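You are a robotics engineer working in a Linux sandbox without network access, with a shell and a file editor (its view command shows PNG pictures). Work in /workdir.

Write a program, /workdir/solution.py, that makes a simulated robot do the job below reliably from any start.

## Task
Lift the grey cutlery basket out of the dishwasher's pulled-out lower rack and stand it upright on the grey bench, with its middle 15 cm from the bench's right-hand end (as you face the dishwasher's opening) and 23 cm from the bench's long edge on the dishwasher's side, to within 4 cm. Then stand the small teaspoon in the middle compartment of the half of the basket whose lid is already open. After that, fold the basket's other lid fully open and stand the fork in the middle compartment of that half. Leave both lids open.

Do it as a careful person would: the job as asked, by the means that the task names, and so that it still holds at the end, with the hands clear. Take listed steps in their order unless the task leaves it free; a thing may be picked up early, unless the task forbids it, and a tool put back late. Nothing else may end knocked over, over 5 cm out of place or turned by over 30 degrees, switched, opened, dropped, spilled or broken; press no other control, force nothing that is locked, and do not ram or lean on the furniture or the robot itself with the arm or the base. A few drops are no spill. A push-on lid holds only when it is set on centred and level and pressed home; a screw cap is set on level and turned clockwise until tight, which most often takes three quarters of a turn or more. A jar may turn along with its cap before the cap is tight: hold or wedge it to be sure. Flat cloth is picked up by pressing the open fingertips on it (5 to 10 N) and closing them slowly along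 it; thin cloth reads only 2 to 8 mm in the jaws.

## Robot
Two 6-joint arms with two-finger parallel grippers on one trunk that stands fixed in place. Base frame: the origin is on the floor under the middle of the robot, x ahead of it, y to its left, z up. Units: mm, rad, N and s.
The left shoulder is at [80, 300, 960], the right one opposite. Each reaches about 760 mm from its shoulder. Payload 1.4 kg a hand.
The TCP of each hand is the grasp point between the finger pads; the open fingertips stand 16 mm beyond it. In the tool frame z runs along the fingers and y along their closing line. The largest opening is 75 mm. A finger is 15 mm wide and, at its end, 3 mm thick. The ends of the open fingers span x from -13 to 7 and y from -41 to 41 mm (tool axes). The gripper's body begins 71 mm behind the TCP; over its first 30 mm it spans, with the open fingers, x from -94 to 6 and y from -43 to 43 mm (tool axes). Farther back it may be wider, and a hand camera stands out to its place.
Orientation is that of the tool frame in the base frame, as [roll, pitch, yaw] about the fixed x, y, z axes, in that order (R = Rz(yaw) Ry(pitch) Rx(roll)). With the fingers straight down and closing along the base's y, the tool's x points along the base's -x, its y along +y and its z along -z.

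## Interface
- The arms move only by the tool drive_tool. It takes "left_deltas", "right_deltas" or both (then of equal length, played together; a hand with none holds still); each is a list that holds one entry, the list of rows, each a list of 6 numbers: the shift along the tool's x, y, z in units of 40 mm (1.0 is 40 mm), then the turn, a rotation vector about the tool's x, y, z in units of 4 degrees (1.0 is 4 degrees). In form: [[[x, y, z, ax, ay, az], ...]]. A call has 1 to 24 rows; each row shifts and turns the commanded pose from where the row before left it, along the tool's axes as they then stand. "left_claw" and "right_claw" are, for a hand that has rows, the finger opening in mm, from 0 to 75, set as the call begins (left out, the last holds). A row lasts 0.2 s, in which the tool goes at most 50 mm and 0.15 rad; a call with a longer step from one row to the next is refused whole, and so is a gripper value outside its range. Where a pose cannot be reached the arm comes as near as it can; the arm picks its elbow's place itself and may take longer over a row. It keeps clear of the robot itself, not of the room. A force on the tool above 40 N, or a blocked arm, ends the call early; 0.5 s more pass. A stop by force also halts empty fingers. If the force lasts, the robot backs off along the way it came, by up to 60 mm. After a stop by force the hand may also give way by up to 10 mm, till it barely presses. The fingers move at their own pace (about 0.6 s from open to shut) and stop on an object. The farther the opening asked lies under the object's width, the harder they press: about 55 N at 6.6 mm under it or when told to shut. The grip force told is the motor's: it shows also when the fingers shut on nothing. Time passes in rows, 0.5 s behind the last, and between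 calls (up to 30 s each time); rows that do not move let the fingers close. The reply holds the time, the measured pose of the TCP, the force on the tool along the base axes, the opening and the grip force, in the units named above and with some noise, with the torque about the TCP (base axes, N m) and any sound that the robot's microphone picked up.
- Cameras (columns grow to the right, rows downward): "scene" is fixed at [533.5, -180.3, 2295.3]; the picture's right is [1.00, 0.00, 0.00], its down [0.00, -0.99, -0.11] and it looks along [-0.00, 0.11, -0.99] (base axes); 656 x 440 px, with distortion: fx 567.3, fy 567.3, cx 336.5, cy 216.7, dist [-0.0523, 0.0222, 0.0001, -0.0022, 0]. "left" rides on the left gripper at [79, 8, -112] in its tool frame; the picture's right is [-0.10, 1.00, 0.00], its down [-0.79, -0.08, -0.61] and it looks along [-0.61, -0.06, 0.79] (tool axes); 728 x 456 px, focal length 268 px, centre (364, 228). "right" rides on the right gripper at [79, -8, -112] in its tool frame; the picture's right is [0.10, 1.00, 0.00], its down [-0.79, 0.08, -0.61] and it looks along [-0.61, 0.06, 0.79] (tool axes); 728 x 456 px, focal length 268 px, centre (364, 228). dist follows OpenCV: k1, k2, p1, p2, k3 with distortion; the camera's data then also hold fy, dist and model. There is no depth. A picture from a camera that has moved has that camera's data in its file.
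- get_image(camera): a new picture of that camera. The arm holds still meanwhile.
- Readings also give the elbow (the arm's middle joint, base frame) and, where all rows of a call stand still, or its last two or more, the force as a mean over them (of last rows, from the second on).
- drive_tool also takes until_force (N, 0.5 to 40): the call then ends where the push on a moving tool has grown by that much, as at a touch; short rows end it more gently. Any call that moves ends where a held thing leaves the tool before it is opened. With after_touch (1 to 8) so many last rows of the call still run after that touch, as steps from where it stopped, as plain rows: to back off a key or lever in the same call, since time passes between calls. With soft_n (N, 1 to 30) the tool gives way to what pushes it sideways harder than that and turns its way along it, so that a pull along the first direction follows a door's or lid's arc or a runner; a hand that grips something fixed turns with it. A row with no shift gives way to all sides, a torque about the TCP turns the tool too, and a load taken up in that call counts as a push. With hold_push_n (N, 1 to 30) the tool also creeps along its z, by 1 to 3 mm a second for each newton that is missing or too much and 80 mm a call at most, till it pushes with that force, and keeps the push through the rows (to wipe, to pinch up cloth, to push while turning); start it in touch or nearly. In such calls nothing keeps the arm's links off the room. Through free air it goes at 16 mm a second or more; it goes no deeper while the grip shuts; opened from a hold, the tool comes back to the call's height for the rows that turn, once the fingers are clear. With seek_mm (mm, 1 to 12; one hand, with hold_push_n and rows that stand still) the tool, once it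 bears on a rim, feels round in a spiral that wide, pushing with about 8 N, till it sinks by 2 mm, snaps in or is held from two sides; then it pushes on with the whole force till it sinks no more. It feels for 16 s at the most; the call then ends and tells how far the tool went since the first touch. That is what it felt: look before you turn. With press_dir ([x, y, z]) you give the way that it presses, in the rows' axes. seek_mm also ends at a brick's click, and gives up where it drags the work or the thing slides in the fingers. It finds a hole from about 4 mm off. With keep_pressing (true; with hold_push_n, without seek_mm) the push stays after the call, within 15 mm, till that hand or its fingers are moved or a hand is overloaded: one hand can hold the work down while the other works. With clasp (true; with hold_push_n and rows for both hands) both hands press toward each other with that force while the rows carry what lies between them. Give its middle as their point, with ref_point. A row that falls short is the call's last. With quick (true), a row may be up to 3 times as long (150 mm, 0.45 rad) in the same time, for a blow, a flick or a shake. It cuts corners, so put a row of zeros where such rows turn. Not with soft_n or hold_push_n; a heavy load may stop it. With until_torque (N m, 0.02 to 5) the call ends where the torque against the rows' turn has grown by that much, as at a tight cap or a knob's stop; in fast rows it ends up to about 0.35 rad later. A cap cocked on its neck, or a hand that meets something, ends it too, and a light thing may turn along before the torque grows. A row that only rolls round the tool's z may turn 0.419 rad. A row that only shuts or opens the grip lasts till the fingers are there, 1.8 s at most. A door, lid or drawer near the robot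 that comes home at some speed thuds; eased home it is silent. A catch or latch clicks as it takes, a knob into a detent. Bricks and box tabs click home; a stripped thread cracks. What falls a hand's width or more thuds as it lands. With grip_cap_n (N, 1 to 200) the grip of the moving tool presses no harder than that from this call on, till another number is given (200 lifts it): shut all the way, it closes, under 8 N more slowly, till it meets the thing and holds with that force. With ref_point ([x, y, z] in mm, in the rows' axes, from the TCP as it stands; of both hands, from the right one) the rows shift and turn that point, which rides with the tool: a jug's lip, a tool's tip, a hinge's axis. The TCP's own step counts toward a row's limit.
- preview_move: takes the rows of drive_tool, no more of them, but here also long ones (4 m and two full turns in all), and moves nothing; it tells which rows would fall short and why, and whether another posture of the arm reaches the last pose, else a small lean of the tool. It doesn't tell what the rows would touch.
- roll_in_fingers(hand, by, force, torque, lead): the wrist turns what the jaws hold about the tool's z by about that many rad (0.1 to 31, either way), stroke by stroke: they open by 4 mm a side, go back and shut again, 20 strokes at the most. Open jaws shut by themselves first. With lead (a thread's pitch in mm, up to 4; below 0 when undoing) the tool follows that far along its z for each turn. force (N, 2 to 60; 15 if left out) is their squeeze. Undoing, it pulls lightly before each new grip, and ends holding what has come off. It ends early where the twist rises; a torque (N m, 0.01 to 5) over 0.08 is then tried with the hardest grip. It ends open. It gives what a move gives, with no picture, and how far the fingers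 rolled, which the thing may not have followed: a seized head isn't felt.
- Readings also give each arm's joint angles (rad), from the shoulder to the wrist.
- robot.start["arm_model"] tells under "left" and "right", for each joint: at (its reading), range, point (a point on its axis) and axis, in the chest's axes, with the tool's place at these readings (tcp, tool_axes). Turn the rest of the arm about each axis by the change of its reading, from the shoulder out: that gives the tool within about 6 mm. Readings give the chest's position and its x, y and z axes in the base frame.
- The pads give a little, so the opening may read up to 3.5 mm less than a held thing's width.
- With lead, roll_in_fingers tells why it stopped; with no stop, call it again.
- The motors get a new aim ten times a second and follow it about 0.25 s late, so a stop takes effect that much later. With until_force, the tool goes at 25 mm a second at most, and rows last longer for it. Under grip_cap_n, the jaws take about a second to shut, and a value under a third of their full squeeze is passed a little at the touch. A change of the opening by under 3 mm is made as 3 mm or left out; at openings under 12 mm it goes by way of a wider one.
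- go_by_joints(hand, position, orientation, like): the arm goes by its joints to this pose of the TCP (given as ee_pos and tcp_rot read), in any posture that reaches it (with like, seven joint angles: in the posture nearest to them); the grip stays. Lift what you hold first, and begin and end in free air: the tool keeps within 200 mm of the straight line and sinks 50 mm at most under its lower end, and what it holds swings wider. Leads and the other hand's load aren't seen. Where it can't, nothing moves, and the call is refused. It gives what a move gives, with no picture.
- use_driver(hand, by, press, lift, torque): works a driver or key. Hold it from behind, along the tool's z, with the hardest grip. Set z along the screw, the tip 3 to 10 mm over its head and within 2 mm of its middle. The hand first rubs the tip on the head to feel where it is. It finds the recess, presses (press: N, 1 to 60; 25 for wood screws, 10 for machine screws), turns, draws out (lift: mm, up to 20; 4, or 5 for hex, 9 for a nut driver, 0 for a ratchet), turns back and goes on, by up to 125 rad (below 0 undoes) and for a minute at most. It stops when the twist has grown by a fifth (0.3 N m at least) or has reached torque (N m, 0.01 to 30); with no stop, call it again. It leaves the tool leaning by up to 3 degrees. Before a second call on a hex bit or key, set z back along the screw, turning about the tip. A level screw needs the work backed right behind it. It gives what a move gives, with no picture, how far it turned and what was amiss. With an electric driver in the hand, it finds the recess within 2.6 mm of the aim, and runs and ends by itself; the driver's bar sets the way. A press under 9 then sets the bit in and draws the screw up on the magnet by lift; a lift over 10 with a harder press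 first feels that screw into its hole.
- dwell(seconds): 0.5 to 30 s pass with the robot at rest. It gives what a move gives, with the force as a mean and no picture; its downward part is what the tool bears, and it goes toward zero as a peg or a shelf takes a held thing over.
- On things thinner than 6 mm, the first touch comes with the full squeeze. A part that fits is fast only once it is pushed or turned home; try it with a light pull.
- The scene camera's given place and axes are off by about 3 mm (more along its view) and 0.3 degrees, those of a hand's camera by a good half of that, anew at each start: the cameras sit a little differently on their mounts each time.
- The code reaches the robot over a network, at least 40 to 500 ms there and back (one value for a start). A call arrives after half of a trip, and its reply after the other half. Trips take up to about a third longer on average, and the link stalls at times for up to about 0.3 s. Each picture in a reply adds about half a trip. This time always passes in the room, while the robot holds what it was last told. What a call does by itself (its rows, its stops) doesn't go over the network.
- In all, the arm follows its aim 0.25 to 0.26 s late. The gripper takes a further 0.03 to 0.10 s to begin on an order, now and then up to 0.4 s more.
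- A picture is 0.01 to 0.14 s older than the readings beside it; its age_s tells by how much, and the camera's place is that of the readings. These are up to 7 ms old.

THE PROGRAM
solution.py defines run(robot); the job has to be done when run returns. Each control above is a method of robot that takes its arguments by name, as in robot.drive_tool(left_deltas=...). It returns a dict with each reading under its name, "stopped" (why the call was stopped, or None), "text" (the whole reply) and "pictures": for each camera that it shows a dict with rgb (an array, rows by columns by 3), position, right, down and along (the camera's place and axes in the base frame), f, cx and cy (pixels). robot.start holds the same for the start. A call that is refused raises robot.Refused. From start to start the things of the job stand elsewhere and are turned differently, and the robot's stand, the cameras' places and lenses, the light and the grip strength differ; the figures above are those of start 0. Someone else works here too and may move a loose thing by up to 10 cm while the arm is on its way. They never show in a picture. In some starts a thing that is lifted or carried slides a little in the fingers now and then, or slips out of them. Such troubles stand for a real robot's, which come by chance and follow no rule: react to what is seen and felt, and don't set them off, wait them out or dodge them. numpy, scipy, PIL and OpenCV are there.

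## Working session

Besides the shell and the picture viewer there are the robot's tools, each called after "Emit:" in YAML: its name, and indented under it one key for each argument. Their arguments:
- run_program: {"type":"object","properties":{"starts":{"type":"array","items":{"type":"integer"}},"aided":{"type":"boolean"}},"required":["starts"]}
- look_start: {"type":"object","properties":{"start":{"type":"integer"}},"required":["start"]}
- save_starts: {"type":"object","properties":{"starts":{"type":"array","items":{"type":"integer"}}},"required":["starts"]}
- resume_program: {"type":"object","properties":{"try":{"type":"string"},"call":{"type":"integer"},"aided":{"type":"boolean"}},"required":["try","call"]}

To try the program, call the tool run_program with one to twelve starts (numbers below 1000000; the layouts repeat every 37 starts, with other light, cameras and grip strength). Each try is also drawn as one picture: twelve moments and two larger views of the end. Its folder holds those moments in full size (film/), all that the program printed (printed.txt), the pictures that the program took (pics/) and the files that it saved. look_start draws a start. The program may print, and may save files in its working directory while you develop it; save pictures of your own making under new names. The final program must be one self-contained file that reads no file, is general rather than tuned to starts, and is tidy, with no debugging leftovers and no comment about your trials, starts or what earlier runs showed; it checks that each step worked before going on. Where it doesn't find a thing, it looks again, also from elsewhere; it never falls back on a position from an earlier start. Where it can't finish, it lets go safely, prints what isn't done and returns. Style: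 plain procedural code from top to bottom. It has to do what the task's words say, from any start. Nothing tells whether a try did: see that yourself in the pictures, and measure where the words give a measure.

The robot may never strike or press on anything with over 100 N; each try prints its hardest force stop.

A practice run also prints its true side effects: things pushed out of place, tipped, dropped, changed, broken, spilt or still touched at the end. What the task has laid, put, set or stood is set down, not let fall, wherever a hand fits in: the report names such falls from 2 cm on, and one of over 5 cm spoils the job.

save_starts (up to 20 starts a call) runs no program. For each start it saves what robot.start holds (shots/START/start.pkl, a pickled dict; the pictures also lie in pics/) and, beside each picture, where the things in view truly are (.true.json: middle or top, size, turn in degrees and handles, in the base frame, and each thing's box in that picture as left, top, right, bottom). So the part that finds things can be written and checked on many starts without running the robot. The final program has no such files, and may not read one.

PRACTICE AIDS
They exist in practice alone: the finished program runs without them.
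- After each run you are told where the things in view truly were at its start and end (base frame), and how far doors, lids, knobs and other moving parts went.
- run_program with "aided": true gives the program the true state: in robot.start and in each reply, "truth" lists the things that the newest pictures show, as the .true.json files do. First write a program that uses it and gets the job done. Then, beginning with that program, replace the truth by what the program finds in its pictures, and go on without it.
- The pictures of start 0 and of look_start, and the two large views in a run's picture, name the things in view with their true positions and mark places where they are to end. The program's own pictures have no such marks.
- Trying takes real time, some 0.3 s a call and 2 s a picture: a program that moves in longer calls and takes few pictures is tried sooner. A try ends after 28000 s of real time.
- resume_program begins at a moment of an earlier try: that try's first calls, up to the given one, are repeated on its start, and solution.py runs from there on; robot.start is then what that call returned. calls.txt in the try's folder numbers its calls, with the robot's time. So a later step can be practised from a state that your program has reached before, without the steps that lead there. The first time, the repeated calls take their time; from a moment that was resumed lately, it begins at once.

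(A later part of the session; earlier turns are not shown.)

```bash
cd /workdir && echo == 1078 && grep -v '^find' runs/040_start1078/printed.txt | cut -c1-180 | sed -n '/^fork options/,$p' | head -50; echo == 60; sed 's/np.float64//g; s/array//g' runs/040_start60/printed.txt | grep -v -E 'foot|basket seen|carried|hop r|holds r|at bar' | cut -c1-170 | head -90
```

```text
== 1078
fork options 14r64/-56 13r56/-56 13r56/-72 13r64/-72 13r74/-56 10r56/-72u 10r56/-56u 10r64/-72u 10r64/-56u 10r48/-72u 10r48/-56u [-255.2 -255.2 -255.2 -255.2 -255.2 -255.2 -255.2 -
relay fork 33.148399353027344 left [425.5 147.5 710. ] -10.000000000000004 [-0.3  0.  -1. ] 0.0
fork seen [313.1 312.8 709.9] -19.56836394588438
fork tracked [312.1 310.1 711.3] -18.50648949706754 0.3055952898043249
210 touch l t 465.1 p [262.6 328.5 725. ] err [2.2 1.1 5.6] [0.1 0.3 0.1] F [-1.4, -1.3, 7.5] open 49.5
sits [-51.5   3.2  13.8] [-54.5   0.   18.1] 9.6
in hand 0.0 [0. 0. 0.] [ 0.  0. -0.]
basket off by [ 1.6 14.6  0.1]
fork options 14r64/-56 13r56/-56 13r56/-72 13r64/-72 13r74/-56 10r56/-72u 10r56/-56u 10r64/-72u 10r64/-56u 10r48/-72u 10r48/-56u [26.7 30.  28.5 27.7 13.  18.4 14.4  5.1 -4.1 19.1 
fork seen [432.6 160.4 713.6] -9.14886038668312
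fork tracked [427.9 158.1 714.7] -9.905973717870356 0.22201099445700986
251 touch r t 531.6 p [367.7 170.3 733.6] err [1.3 1.4 6. ] [-0.4 -0.4  0.1] F [-4.0, -13.1, 4.8] open 49.8
sits [-60.2   4.2  19.1] [-62.5   0.   18.9] 9.6
in hand 0.73 [ 7.  -2.2 -0.1] [-0.1  0.  -1. ]
Setback: the right arm was stopped in row 9 (right hand): the held thing left the tool; the commanded pose is now the measured one
   at call 259 t 543.5 ['stand_piece', 'put_in_basket', 'poise_piece', 'measure_basket', 'look_from', 'travel', 'drive']
basket off by [ 1.7 14.6  0. ]
fork options 14r64/-56 13r56/-56 13r56/-72 13r64/-72 13r74/-56 10r56/-72u 10r56/-56u 10r64/-72u 10r64/-56u 10r48/-72u 10r48/-56u [-59.  -57.3  -0.4  -2.7 -63.9  28.3  20.7   7.1 -6
fork seen [436.1 171.3 716.6] -1.6769663991875885
fork tracked [434.3 170.2 715.2] -1.895230539478667 0.2841567594227397
291 touch r t 612.6 p [348.1 172.6 731.9] err [-1.2 -0.4 20.1] [-0.7 -0.6 -0. ] F [-2.1, -2.8, 8.5] open 49.5
Setback: the right hand does not hold the fork: it is 0.0 mm open
   at call 292 t 614.4 ['stand_piece', 'pick_up', 'take_hold', 'check_grip']
basket off by [ 1.6 14.6  0.1]
fork options 14r64/-56 13r56/-56 13r56/-72 13r64/-72 13r74/-56 10r56/-72u 10r56/-56u 10r48/-56u 10r64/-72u 10r64/-56u 10r48/-72u [   0.3    2.3    9.1    6.4 -255.2    1.2 -255.2  
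fork seen [455.3 172.3 716.5] -5.17543885628769
fork tracked [457.2 171.  714.5] -5.0873468396196335 0.2839865048643826
321 touch r t 681.5 p [372.6 179.7 731.5] err [ 0.   1.2 16.4] [ 0.2 -0.2  0.3] F [-4.1, -6.6, 5.8] open 49.8
sits [-82.9   4.6  17.1] [-84.9   0.   14.6] 10.5
Setback: the right arm was stopped in row 1 (right hand): the held thing left the tool; the commanded pose is now the measured one
   at call 325 t 687.6 ['stand_piece', 'pick_up', 'glide', 'settle', 'drive']
basket off by [ 1.7 14.5  0. ]
fork options 14r64/-56 13r56/-56 13r56/-72 13r64/-72 13r74/-56 10r56/-72u 10r56/-56u 10r48/-56u 10r64/-72u 10r64/-56u 10r48/-72u [   4.8   12.8   15.2    8.4 -255.2 -255.2 -255.2  
fork seen [449.2 167.6 716.4] -9.012800911550498
fork tracked [448.1 171.  720.3] -9.395244285128673 0.20687536012234764
358 touch r t 758.6 p [372.7 187.5 733.2] err [ 2.1  3.7 16. ] [ 0.9 -0.5 -0.2] F [-2.6, -7.6, 4.4] open 49.8
sits [-75.8   7.3  13. ] [-78.5   0.   18.9] 10.2
in hand 0.72 [ 4.8 -2.6 -0.3] [-0.1  0.  -1. ]
basket seen [ 0.9  0.1 -4.4] [  67.2 -131.9   23. ]
in hand 0.58 [-10.2   1.6  -0.2] [0.2 0.  1.2]
basket seen [1.2 0.6 2.3] [ 82.4 -61.9  24. ]
standing 13.362762451171875 [ 70.6 -14.7 177.1] 0
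Setback: the right arm was stopped in row 4 (right hand): the held thing left the tool; the commanded pose is now the measured one
   at call 369 t 782.6 ['stand_piece', 'put_in_basket', 'poise_piece', 'travel', 'drive']
Setback: the fork is not to be seen on the bench
   at call 405 t 911.1 ['stand_piece']
Setback: the fork is not to be seen on the bench
   at call 441 t 1045.5 ['stand_piece']
Setback: the fork is not to be seen on the bench
   at call 480 t 1194.8 ['stand_piece']
== 60
find teaspoon [ 547.1 -155.4  710. ] [('teaspoon', (0.36), ([ 544., -150.])), ('teaspoon', (0.14), ([407., -10.]))]
find fork [419.8   9.7 710. ] [('teaspoon', (0.47), ([ 545., -154.])), ('fork', (0.33), ([419.,  12.]))]
basket off by [ 128.6 -383.4  126.9]
stand [ 260.5 -285.5  710. ] 10.099999999999996 worth -0.783538818359375 -0.783538818359375 3
carry right [-56.1   9.9   0. ] 1.0 8.0 [ 439.6 -144.8  710. ] -85.00000000000004 20.58053052442564
room for teaspoon 36.0 36.0 -19.09906
early relay teaspoon 35.973838806152344 right [ 644.7 -279.2  710. ] 165.0 [-0.7  0.  -0.7] 0.0
teaspoon seen [ 535.1 -155.8  719.3] -124.36462512575872
teaspoon tracked [ 539.1 -155.1  715.2] -123.6345784301668 0.3764625143834286
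35 touch r t 75.4 p [ 559.4 -124.2  723.5] err [0.9 1.8 7.8] [0.1 0.  0.1] F [-3.9, -1.5, 4.8] open 49.9
sits [-40.6   2.1   9.1] [-35.1   0.   14.6] 7.0
in hand 0.42 [-5.  -3.2 -0.2] [-0.2 -0.1 -2. ]
room for fork 36.0 36.0 -14.142754
early relay fork 17.24713706970215 left [559.8 -24.6 710. ] 134.99999999999997 [-0.7  0.  -0.7] 0.0
fork seen [416.   -1.1 708.5] 75.57318870275164
fork tracked [413.7  -8.9 710.6] 75.46085892455808 0.041782989088654215
Setback: the fork is not where it was
   at call 62 t 113.9 ['place_basket', 'make_room', 'pick_up']
basket off by [ 128.6 -383.3  126.9]
stand [ 260.5 -285.5  710. ] 10.099999999999996 worth -0.783538818359375 -0.783538818359375 3
carry right [-55.1  14.8   0. ] 1.0 8.0 [ 467.9 -116.5  710. ] -85.00000000000004 20.069505319812095
room for teaspoon 36.0 36.0 65.25606
lid 1 1.75 0.7706772
74 lifted r t 143.5 p [ 360.8 -684.7 1224.3] err [  3.   -0.9 -31. ] [3.8 4.5 0.1] F [-2.1, 2.3, -5.4] open 13.0
held miss [ 4.7 -5.   0. ] -0.9669176307595013
held miss [-1.1  0.1 -0. ] 0.33509520978971613
89 touch r t 167.6 p [461.7 -87.1 941.7] err [1.7 1.9 3.5] [-0.2  1.7 -0.2] F [-1.5, -1.3, 2.9] open 13.0
90 righted r t 169.8 p [ 460.6 -116.   930.5] err [-2.1  3.4  1.5] [0.4 1.4 0.4] F [-4.9, 1.4, 0.9] open 13.0
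92 let go r t 172.1 p [ 461.9 -114.4  931.4] err [1.3 1.6 0.9] [-0.   0.  -0.1] F [-0.9, -1.1, -0.4] open 36.2
basket off by [234.8 173.1  -0.1]
shift 21 21 26.044434171695624 right [  0. -35. 203.] [ 0.   0.2 -1. ] room -0.783538818359375
117 touch r t 215.0 p [ 265.9 -336.6  944.9] err [ 6.4 -6.5  7.4] [-2.3 -1.9  0.6] F [4.3, -2.6, 6.6] open 18.6
basket off by [31.5 18.5  0.1]
shift 1 1 29.999999999999996 right [  0. -35. 203.] [ 0.  0. -1.] room -0.783538818359375
138 touch r t 242.5 p [ 265.6 -317.2  943.5] err [ 6.1 -4.4  6.7] [-1.3 -1.8 -0. ] F [3.8, -2.2, 7.5] open 18.6
basket off by [32.2 38.1  0.1]
shift 1 1 29.999999999999996 right [  0. -35. 203.] [ 0.  0. -1.] room -0.783538818359375
157 touch r t 269.4 p [ 266.9 -316.7  944.2] err [ 6.8 -6.4  7.1] [-1.1 -2.1  0.4] F [3.2, -3.1, 5.4] open 18.6
basket off by [32.6 39.5  0.1]
shift 1 1 29.999999999999996 right [  0. -35. 203.] [ 0.  0. -1.] room -0.783538818359375
176 touch r t 296.2 p [ 265.4 -314.1  946.7] err [ 4.4 -6.8  6.5] [-1.8 -1.8  1. ] F [1.7, -3.3, 5.2] open 18.6
Setback: the basket does not stand at its place
   at call 179 t 300.2 ['place_basket']
basket off by [33.8 20.6  0.1]
shift 1 1 29.999999999999996 right [  0. -35. 203.] [ 0.  0. -1.] room -0.783538818359375
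195 touch r t 321.1 p [ 266.8 -317.   947.9] err [ 6.1 -4.8  8.4] [-1.5 -1.9  1.7] F [1.4, -3.7, 5.3] open 18.6
basket off by [29.  31.9  0.1]
shift 1 1 29.999999999999996 right [  0. -35. 203.] [ 0.  0. -1.] room -0.783538818359375
214 touch r t 346.8 p [ 264.6 -314.5  949.2] err [ 4.6 -3.8  8.2] [-1.1 -1.4  0.6] F [1.0, -3.1, 5.2] open 18.6
basket off by [30.  21.   0.1]
shift 1 1 29.999999999999996 right [  0. -35. 203.] [ 0.  0. -1.] room -0.783538818359375
236 touch r t 373.6 p [ 263.9 -313.3  934.4] err [ 2.4 -1.1  5.4] [-0.3  0.   0. ] F [1.7, -1.2, 3.2] open 18.6
basket off by [29.7 19.   0.1]
shift 1 1 29.999999999999996 right [  0. -35. 203.] [ 0.  0. -1.] room -0.783538818359375
254 touch r t 398.5 p [ 267.1 -322.7  948.1] err [ 7.1 -6.2  8. ] [-1.9 -1.8  0.7] F [1.0, -2.3, 5.3] open 18.6
basket off by [24.8 24.4  0. ]
basket off by [24.7 24.7  0.1]
lid -1 88.0 0.6371869
basket off by [24.8 24.5  0.1]
teaspoon options 4r56/-48 [-255.2]
relay teaspoon 36.0 right [ 432.5 -130.7  710. ] -60.00000000000001 [-0.7  0.  -0.7] 0.0
teaspoon seen [ 652.  -273.8  711.8] 167.79845402281737
teaspoon tracked [ 652.4 -274.3  711.5] 167.31353462795462 0.393427479319791
285 touch r t 440.4 p [ 686.7 -283.2  726.9] err [ 0.1 -1.1  6.8] [ 0.4  0.2 -0.1] F [-8.1, -0.1, 3.6] open 49.6
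Setback: the right hand does not hold the teaspoon: it is 0.0 mm open
   at call 286 t 441.9 ['stand_piece', 'pick_up', 'take_hold', 'check_grip']
find teaspoon [ 655.5 -273.8  710. ] [('teaspoon', (0.41), ([ 653., -269.])), ('fork', (0.09), ([ 550., -284.]))]
basket off by [24.9 24.4  0. ]
teaspoon options 4r56/-48 [-255.2]
relay teaspoon 36.0 right [ 432.5 -130.7  710. ] -60.00000000000001 [-0.7  0.  -0.7] 0.0
teaspoon seen [ 655.1 -267.3  712.9] 174.69931444391926
teaspoon tracked [ 650.5 -270.   712.1] 174.10029479072958 0.4046316352571707
308 touch r t 492.1 p [ 687.3 -274.3  725.4] err [ 1.9 -0.8  8.8] [ 0.  -0.2 -0. ] F [-9.4, -0.7, 5.4] open 49.9
sits [-39.2   0.6  13.7] [-35.1   0.   14.6] 7.2
in hand 0.64 [ 1.3 -1.1 -0.1] [ 0.1 -0.3 -0.6]
basket off by [24.7 24.6  0.1]
teaspoon options 4r56/-48 [30.]
teaspoon seen [ 435.8 -128.2  711.1] -59.667683839640894
teaspoon tracked [ 433.4 -130.3  711.6] -59.71866196830726 0.4555867627717845
347 touch r t 544.5 p [406.  -83.  727.3] err [0.1 0.3 6.9] [-0.1 -0.1 -0.3] F [-5.1, -5.3, 5.8] open 49.9
sits [-53.6   2.   17.1] [-54.5   0.   18.9] 9.0
in hand 0.23 [-3.7 -3.2  0.4] [ 0.2 -0.1 -3.3]
in hand 0.29 [-8.8 -4.7  0.5] [-0.2 -0.2 -6.5]
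standing 5.108111381530762 [-54.7  24.5 138.1] 0
374 touch [-59.3  -6.7   9.1] 39 r t 580.6 p [ 195.5 -256.2  842.3] err [0. 0. 0.] [0. 0. 0.] F [-0.5, 1.1, 1.5] open 9.0
basket off by [22.6 33.   0.1]
shift 2 2 29.999999999999996 right [  0. -35. 203.] [ 0.  0. -1.] room -0.783538818359375
393 touch r t 607.9 p [ 266.  -317.8  949.7] err [ 5.8 -2.1  8.9] [-0.4 -1.4  0.4] F [3.7, -0.3, 6.4] open 18.8
basket off by [32.1 35.8  0.1]
shift 1 1 29.999999999999996 right [  0. -35. 203.] [ 0.  0. -1.] room -0.783538818359375
```

```bash
cd /workdir; wc -l parts/*; cat parts/00_head* parts/10_geometry* parts/40_motion*
```

```text
   59 parts/00_head.py
  124 parts/10_geometry.py
  267 parts/20_vision.py
  101 parts/25_cutlery.py
  185 parts/30_planning.py
  197 parts/40_motion.py
  188 parts/45_looking.py
  228 parts/50_basket.py
   43 parts/55_lids.py
  292 parts/60_cutlery.py
   64 parts/90_run.py
 1748 total
"""Moves the cutlery basket from the dishwasher to the bench and stands the teaspoon and the fork in it.

Lengths are in mm, angles in rad, and a pose is a 4 x 4 matrix in the robot's base frame.
"""
import cv2
import numpy as np
from numpy.linalg import inv, norm
from scipy.optimize import least_squares
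from scipy.spatial.transform import Rotation

DEG = np.pi / 180

# The robot.
SIDE = {'left': -1, 'right': 1}
UPPER_ARM, FOREARM, WRIST_LINK, HAND_LINK = 264, np.array([245., 0, 60]), 74, np.array([44, 0, 166.3])
JOINT_LOW = np.array([-2.583, -1.536, 0.035, -1.536, 0.035, -2.059])
JOINT_HIGH = np.array([3.019, 2.059, 3.054, 1.536, 3.107, 2.059])
FRICTION = np.array([0.12, 0.33, 0.3, 0.22, 0.24, 0.27]) * DEG
FINGERTIP = np.array([-3., 0, 16])
EMPTY, ON_EDGE = 0.35, 4  # openings read with nothing in the jaws, and with cutlery that has rolled onto its edge
OFFSET_SPREAD = np.array([0.6, 3, 4, 5, 2, 3]) * DEG
PARKED = np.array([0, -45, 112, 78, 90, 0]) * DEG
AT_WORK = np.array([0, 28, 103, 49, 90, 0]) * DEG

# The furniture.
BENCH_TOP, BENCH_WIDTH = 710, 730
RACK_FLOOR, RACK_GRIP = 837, np.array([(0, y, 1020) for y in range(-84, 85, 14)])

# The basket, in its own frame: origin under its middle, y along its handle, x toward the half that is shut at first.
BAR_MIDDLE, BAR_BOW, POST = 213.3, 13.5, 106.5
HANDLE = np.array([(0, y, BAR_MIDDLE - BAR_BOW * (y / POST) ** 2) for y in range(-102, 103, 17)])
FROM_ABOVE = [10, 10, 1, 0.01, 0.01, 0.1]  # how far a first guess from the scene camera may be off
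HINGE, LID_WIDTH, TAB_END, LID_OPEN = (12, 128), 70, 79, 86 * DEG
BOTH_OPEN = {1: LID_OPEN, -1: LID_OPEN}
LIFT, HOP, SAG, DRAW_BACK, LEANS = 200, 45, 30, 40, np.array([0, 3, 6, 8]) * DEG

# The cutlery as it lies, from the handle's end to the head: place along it, half width, height of its edge.
CUTLERY = {
    'teaspoon': np.array([[-70, 2.5, 4], [-67, 4.5, 3.5], [-56, 5, 3], [-40, 4.8, 4], [-10, 3.2, 9], [12, 2.6, 13], [20, 2.8, 11.5],
                          [24, 4.8, 10.5], [30, 11, 9], [38, 14.2, 8.5], [46, 14.7, 8.5], [55, 13.2, 8.5], [63, 9.8, 9], [68, 5.5, 9],
                          [70, 1, 8.5]]),
    'fork': np.array([[-97.5, 2.3, 5], [-94, 6, 4.5], [-80, 6.3, 3], [-50, 6.2, 5.5], [-20, 4.8, 9.5], [5, 3.2, 12], [15, 3.7, 13],
                      [25, 7, 12], [35, 11, 10], [45, 12.7, 6.5], [60, 13, 2.5], [80, 12.2, 10], [97.5, 10.7, 21]]),
}
END_GRIPS, RELAY_GRIPS = {'teaspoon': [-48], 'fork': [-72, -56]}, {'teaspoon': [-48, -25], 'fork': [-56, -25]}
HALF = {'teaspoon': -1, 'fork': 1}

NO_LOAD = np.zeros((0, 4))
NOW, ARM, WORLD = {}, {}, {}  # the newest readings, each arm's state, and what is known of the room


class Setback(Exception):
    """A step did not go as it should."""


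class OutOfReach(Setback):
    """The arm cannot go where it is sent."""


# ---------------------------------------------------------------- geometry and kinematics

def turn(axis, angle):
    """Rotation matrices about the x, y or z axis (0, 1, 2), for one angle or many."""
    c, s = np.cos(angle), np.sin(angle)
    i, j = (axis + 1) % 3, (axis + 2) % 3
    rot = np.zeros(np.shape(angle) + (3, 3))
    rot[..., axis, axis] = 1
    rot[..., i, i], rot[..., i, j], rot[..., j, i], rot[..., j, j] = c, -s, s, c
    return rot


def spin(vector):
    return Rotation.from_rotvec(vector).as_matrix()


def spin_vector(rot):
    return Rotation.from_matrix(rot).as_rotvec()


def unit(v):
    return v / norm(v, axis=-1, keepdims=True)


def heading(v):
    return np.arctan2(v[1], v[0])


def pose_of(position, rot=np.eye(3)):
    pose = np.zeros(np.broadcast_shapes(np.shape(position)[:-1], rot.shape[:-2]) + (4, 4))
    pose[..., :3, :3], pose[..., :3, 3], pose[..., 3, 3] = rot, position, 1
    return pose


def upright(position, yaw):
    return pose_of(position, turn(2, yaw))


def shifted(pose, shift):
    """The pose moved along the base axes."""
    return pose_of(pose[..., :3, 3] + shift, pose[..., :3, :3])


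def backed(poses, distance):
    """Tool poses drawn back along the fingers."""
    return poses @ pose_of([0, 0, -distance])


def raised(poses, heights):
    """Ways straight up from each of the poses."""
    return np.stack([shifted(poses, [0, 0, height]) for height in heights], -3)


def combinations(*values):
    return [grid.ravel() for grid in np.meshgrid(*values, indexing='ij')]


def apply(pose, points):
    return np.asarray(points, float) @ pose[:3, :3].T + pose[:3, 3]


def apply_each(poses, points):
    return points @ poses[:, :3, :3].transpose(0, 2, 1) + poses[:, None, :3, 3]


def pointing(yaw, pitch, roll=0.0):
    """Tool axes with the fingers along yaw and pitched down; at no roll the camera is underneath."""
    return turn(2, yaw) @ turn(1, pitch + np.pi / 2) @ turn(2, roll)


def between(start, end, step=25.0, turn_step=0.07):
    """Poses along the straight way from start to end, the end included."""
    twist = spin_vector(end[:3, :3] @ start[:3, :3].T)
    shift = end[:3, 3] - start[:3, 3]
    count = int(max(norm(shift) / step, norm(twist) / turn_step)) + 1
    part = np.arange(1, count + 1)[:, None] / count
    return pose_of(start[:3, 3] + part * shift, spin(part * twist) @ start[:3, :3])


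def bows(start, end, count, spread):
    """Ways from start to end: the straight one, then ever more bowed ones; spread is for x, y, z and yaw."""
    straight = between(start, end, 20, 0.08)
    swell = np.sin(np.linspace(0, np.pi, len(straight) + 1)[1:])[:, None]
    bow = np.random.default_rng(0).normal(size=(count, 1, 4)) * spread * np.linspace(0, 1, count)[:, None, None] * swell
    return pose_of(straight[:, :3, 3] + bow[..., :3], turn(2, bow[..., 3]) @ straight[:, :3, :3])


def links(hand, q):
    """Tool pose, and the shoulder, elbow, wrist and hand joints, for joint angles of shape (..., 6)."""
    side = SIDE[hand]
    swing = turn(2, side * q[..., 0])
    shoulder = [60, -300 * side, 960] + swing @ [20, 0, 0]
    elbow = shoulder + swing @ turn(1, q[..., 1]) @ [0, 0, UPPER_ARM]
    wrist = elbow + swing @ turn(1, q[..., 1] + q[..., 2] - np.pi / 2) @ FOREARM
    bend = swing @ turn(1, q[..., 1] + q[..., 2] + q[..., 3] - np.pi / 2)
    knuckle = wrist + bend @ [WRIST_LINK, 0, 0]
    rot = bend @ turn(2, side * (np.pi / 2 - q[..., 4])) @ turn(0, side * q[..., 5]) @ turn(1, np.pi / 2)
    return pose_of(knuckle + rot @ HAND_LINK, rot), shoulder, elbow, wrist, knuckle, bend[..., 2]


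def tool_at(hand, q):
    return links(hand, q)[0]


def joints_for(hand, pose):
    """Joint angles for tool poses of shape (..., 4, 4); NaN where the arm is too short."""
    side = SIDE[hand]
    x, y, z = np.moveaxis(pose[..., :3, 3] - pose[..., :3, :3] @ HAND_LINK - [60, -300 * side, 960], -1, 0)
    swing = np.arctan2(y, x)
    rot = turn(2, -swing) @ pose[..., :3, :3] @ turn(1, -np.pi / 2)
    yaw = np.arcsin(np.clip(rot[..., 1, 0], -1, 1))
    pitch = np.arctan2(-rot[..., 2, 0], rot[..., 0, 0])
    rest = turn(2, -yaw) @ turn(1, -pitch) @ rot
    out, up = np.hypot(x, y) - 20 - WRIST_LINK * np.cos(pitch), z + WRIST_LINK * np.sin(pitch)
    lower = norm(FOREARM)
    cos = (out ** 2 + up ** 2 - UPPER_ARM ** 2 - lower ** 2) / (2 * UPPER_ARM * lower)
    fold = np.arccos(np.where(np.abs(cos) <= 1, cos, np.nan))
    lift = np.arctan2(out, up) - np.arctan2(lower * np.sin(fold), UPPER_ARM + lower * np.cos(fold))
    elbow = fold + np.arctan2(FOREARM[2], FOREARM[0])
    wrist = (pitch - lift - elbow + 1.5 * np.pi) % (2 * np.pi) - np.pi
    roll = np.arctan2(rest[..., 2, 1], rest[..., 1, 1])
    return np.stack([side * swing, lift, elbow, wrist, np.pi / 2 - side * yaw, side * roll], -1)


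# ---------------------------------------------------------------- moving

def read_pose(hand):
    return pose_of(NOW[hand + '_ee_pos'], Rotation.from_euler('xyz', NOW[hand + '_tcp_rot']).as_matrix())


def read_joints(hand):
    q = joints_for(hand, read_pose(hand))
    return q if np.isfinite(q).all() else np.delete(NOW[hand + '_joint angles'], 2)


def true_tool(hand, q):
    return tool_at(hand, q + ARM[hand]['offset'])


def joints_to_reach(hand, poses):
    return joints_for(hand, poses) - ARM[hand]['offset']


def tool_now(hand):
    return true_tool(hand, read_joints(hand))


def tool_aimed(hand):
    return true_tool(hand, ARM[hand]['aim'])


def rest_where_it_is(hand):
    ARM[hand].update(sent=read_pose(hand), aim=read_joints(hand), bias=np.zeros(6), lean=np.zeros(6))


def drive(hand, way, claw=None, **options):
    """Plays sets of joint angles as rows, with allowances for sag and friction."""
    arm = ARM[hand]
    if claw is not None:
        arm['claw'], options[hand + '_claw'] = claw, float(claw)
    rows = []
    for q in way:
        arm['lean'] = np.where(np.abs(q - arm['aim']) > 0.001, np.sign(q - arm['aim']), arm['lean'])
        command = np.clip(q + arm['bias'] + FRICTION * arm['lean'], JOINT_LOW + 0.002, JOINT_HIGH - 0.002)
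        for pose in between(arm['sent'], tool_at(hand, command), 45, 0.14):
            move = inv(arm['sent']) @ pose
            rows.append(np.r_[move[:3, 3] / 40, spin_vector(move[:3, :3]) / (4 * DEG)].tolist())
            arm['sent'] = pose
        arm['aim'] = q
    for first in range(0, len(rows), 24):
        NOW.update(WORLD['robot'].drive_tool(**{hand + '_deltas': [rows[first:first + 24]]}, **options))
        if NOW['stopped'] or 'out of reach' in NOW['text']:
            rest_where_it_is(hand)
            arm['trail'] += list(way[:norm(way - arm['aim'], axis=1).argmin()])
            if NOW['stopped']:
                raise Setback('the %s arm was %s' % (hand, NOW['stopped']))
            raise OutOfReach('the %s arm falls short' % hand)
    arm['trail'] += list(way)


def apart(first, second, lever):
    """How far two poses differ; a turn counts as much as it moves the lever's end."""
    miss = inv(first) @ second
    return max(norm(miss[:3, 3]), lever * norm(spin_vector(miss[:3, :3])))


def settle(hand, within):
    """Leads the soft arm on till its readings are at the aim, unless it presses on something."""
    arm = ARM[hand]
    for _ in range(4):
        if apart(tool_aimed(hand), tool_now(hand), 100) < within or norm(NOW[hand + '_force']) > 22:
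            return
        error = arm['aim'] - read_joints(hand)
        arm['lean'] = np.where(np.abs(error) > 0.0015, np.sign(error), arm['lean'])
        arm['bias'] = np.clip(arm['bias'] + 0.9 * error, -0.1, 0.1)
        drive(hand, [arm['aim']])


def glide(hand, poses, step=25.0, within=2.0, claw=None):
    """Moves the tool in straight lines through the poses."""
    stops = [tool_aimed(hand)] + list(np.reshape(poses, (-1, 4, 4)))
    way = joints_to_reach(hand, np.concatenate([between(a, b, step) for a, b in zip(stops, stops[1:])]))
    if not np.isfinite(way).all() or (way < JOINT_LOW - 0.03).any() or (way > JOINT_HIGH + 0.03).any():
        raise OutOfReach('the %s arm cannot follow the line' % hand)
    drive(hand, way, claw)
    if within:
        settle(hand, within)


def travel(hand, goal, within=3.0, claw=None):
    """Goes through free air to a tool pose or to a set of joint angles."""
    goal = goal if np.ndim(goal) == 1 else joints_to_reach(hand, goal)
    vias = route(hand, ARM[hand]['aim'], goal) if np.isfinite(goal).all() else None
    if vias is None:
        raise Setback('the %s arm finds no free way' % hand)
    stops = [ARM[hand]['aim']] + vias
    if not ARM[hand]['holds']:
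        ARM[hand]['trail'] = stops[:1]
    drive(hand, np.concatenate([joint_way(a, b, 55) for a, b in zip(stops, stops[1:])]), claw)
    if apart(ARM[hand]['sent'], read_pose(hand), 400) > 18:
        rest_where_it_is(hand)
        raise Setback('the %s arm has not come where it was sent' % hand)
    if within:
        settle(hand, within)


def set_claw(hand, claw, **options):
    drive(hand, [ARM[hand]['aim']] * 3, claw, **options)
    return NOW[hand + '_opening']


def park(hand):
    parked = PARKED - [WORLD['aside'], 0, 0, 0, 0, 0]
    if np.abs(ARM[hand]['aim'] - parked).max() > 0.02:
        travel(hand, parked, within=None)
        ARM[hand]['trail'] = []


def lag(hand):
    """How far the tool stays above its aim."""
    return tool_now(hand)[2, 3] - tool_aimed(hand)[2, 3]


def sink_to_touch(hand, most, expected=np.inf, firmly=5.0):
    """Lowers the hand till it no longer follows its aim and a push from below is felt.

    At first, and well above the height at which the tool is expected to stop, it may be only friction that holds it.
    """
    likely, force = min(tool_now(hand)[2, 3] - 4, expected + 7), NOW[hand + '_force'][2]
    for _ in range(int(most / 4)):
        before = lag(hand)
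        glide(hand, shifted(tool_aimed(hand), [0, 0, -4]), within=None)
        felt = tool_now(hand)[2, 3] < likely and NOW[hand + '_force'][2] > 2.6
        if lag(hand) > (min(max(firmly, before + 2.6), 3 * firmly + 1) if felt else 18) or NOW[hand + '_force'][2] > force + 15:
            return
    raise Setback('the %s hand meets nothing below it' % hand)


def check_grip(hand, name):
    """Gives the step up if the jaws are not as wide as the thing; cutlery on its edge is put up with only after several setbacks."""
    least, most = (8, 26) if name == 'basket' else (ON_EDGE if WORLD['setbacks'] < 5 else EMPTY, 18)
    if not least < NOW[hand + '_opening'] < most:
        raise Setback('the %s hand does not hold the %s: it is %.1f mm open' % (hand, name, NOW[hand + '_opening']))


def note_hold(hand, name, grip):
    """Notes what the hand holds, and how: grip is the tool's pose in the thing's frame."""
    ARM[hand].update(holds=name, grip=grip, load=carried(name, grip))


def take_hold(hand, name, grip):
    set_claw(hand, 0)
    check_grip(hand, name)
    note_hold(hand, name, grip)
    ARM[hand].update(approach=ARM[hand]['trail'], trail=[ARM[hand]['aim']])


def let_go(hand, claw):
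    """Stops pressing, then opens the hand."""
    ARM[hand].update(aim=read_joints(hand), lean=np.zeros(6))
    drive(hand, [ARM[hand]['aim']] * 2)
    ARM[hand].update(holds=None, load=NO_LOAD, trail=[])
    set_claw(hand, claw)


def held_pose(hand):
    return tool_now(hand) @ inv(ARM[hand]['grip'])


def retrace(hand, keep):
    """Takes the arm back along its trail, of which so many places are kept; it joins the trail where that first came near."""
    trail = ARM[hand]['trail']
    if keep < len(trail):
        away = np.array([apart(tool_at(hand, q), read_pose(hand), 100) for q in trail[keep:]])
        drive(hand, trail[keep - 1:keep + np.argmax(away < away.min() + 10)][::-1])
        ARM[hand]['trail'] = trail[:keep]


def come_free(hand):
    """Puts back what the hand still holds, and draws the hand back till it has room."""
    arm, stopped = ARM[hand], NOW.get('stopped')
    if arm['holds'] and set_claw(hand, 0) > EMPTY:
        heights = tool_at(hand, np.array(arm['trail']))[:, 2, 3]
        retrace(hand, np.argmax(heights >= min(heights[0] + 35, heights.max())) + 1)
        sink_to_touch(hand, 90, heights[0])
        let_go(hand, 45)
        arm['trail'] = arm['approach']
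    arm.update(holds=None, load=NO_LOAD)
    if arm['trail']:
        trail = np.array(arm['trail'] + [arm['aim']])
        gaps = clearance(hand, trail, obstacles(hand), max(arm['claw'], 28))
        if gaps[-1] < 10 and arm['claw'] < 28:
            set_claw(hand, 28)
        away = norm(tool_at(hand, trail)[:, :3, 3] - read_pose(hand)[:3, 3], axis=1) >= 30 * bool(stopped)
        roomy = np.flatnonzero(away & (gaps > 25))
        retrace(hand, roomy[-1] + 1 if len(roomy) else gaps.argmax() + 1)
    arm['trail'] = []


def other(hand):
    return 'left' if hand == 'right' else 'right'
```

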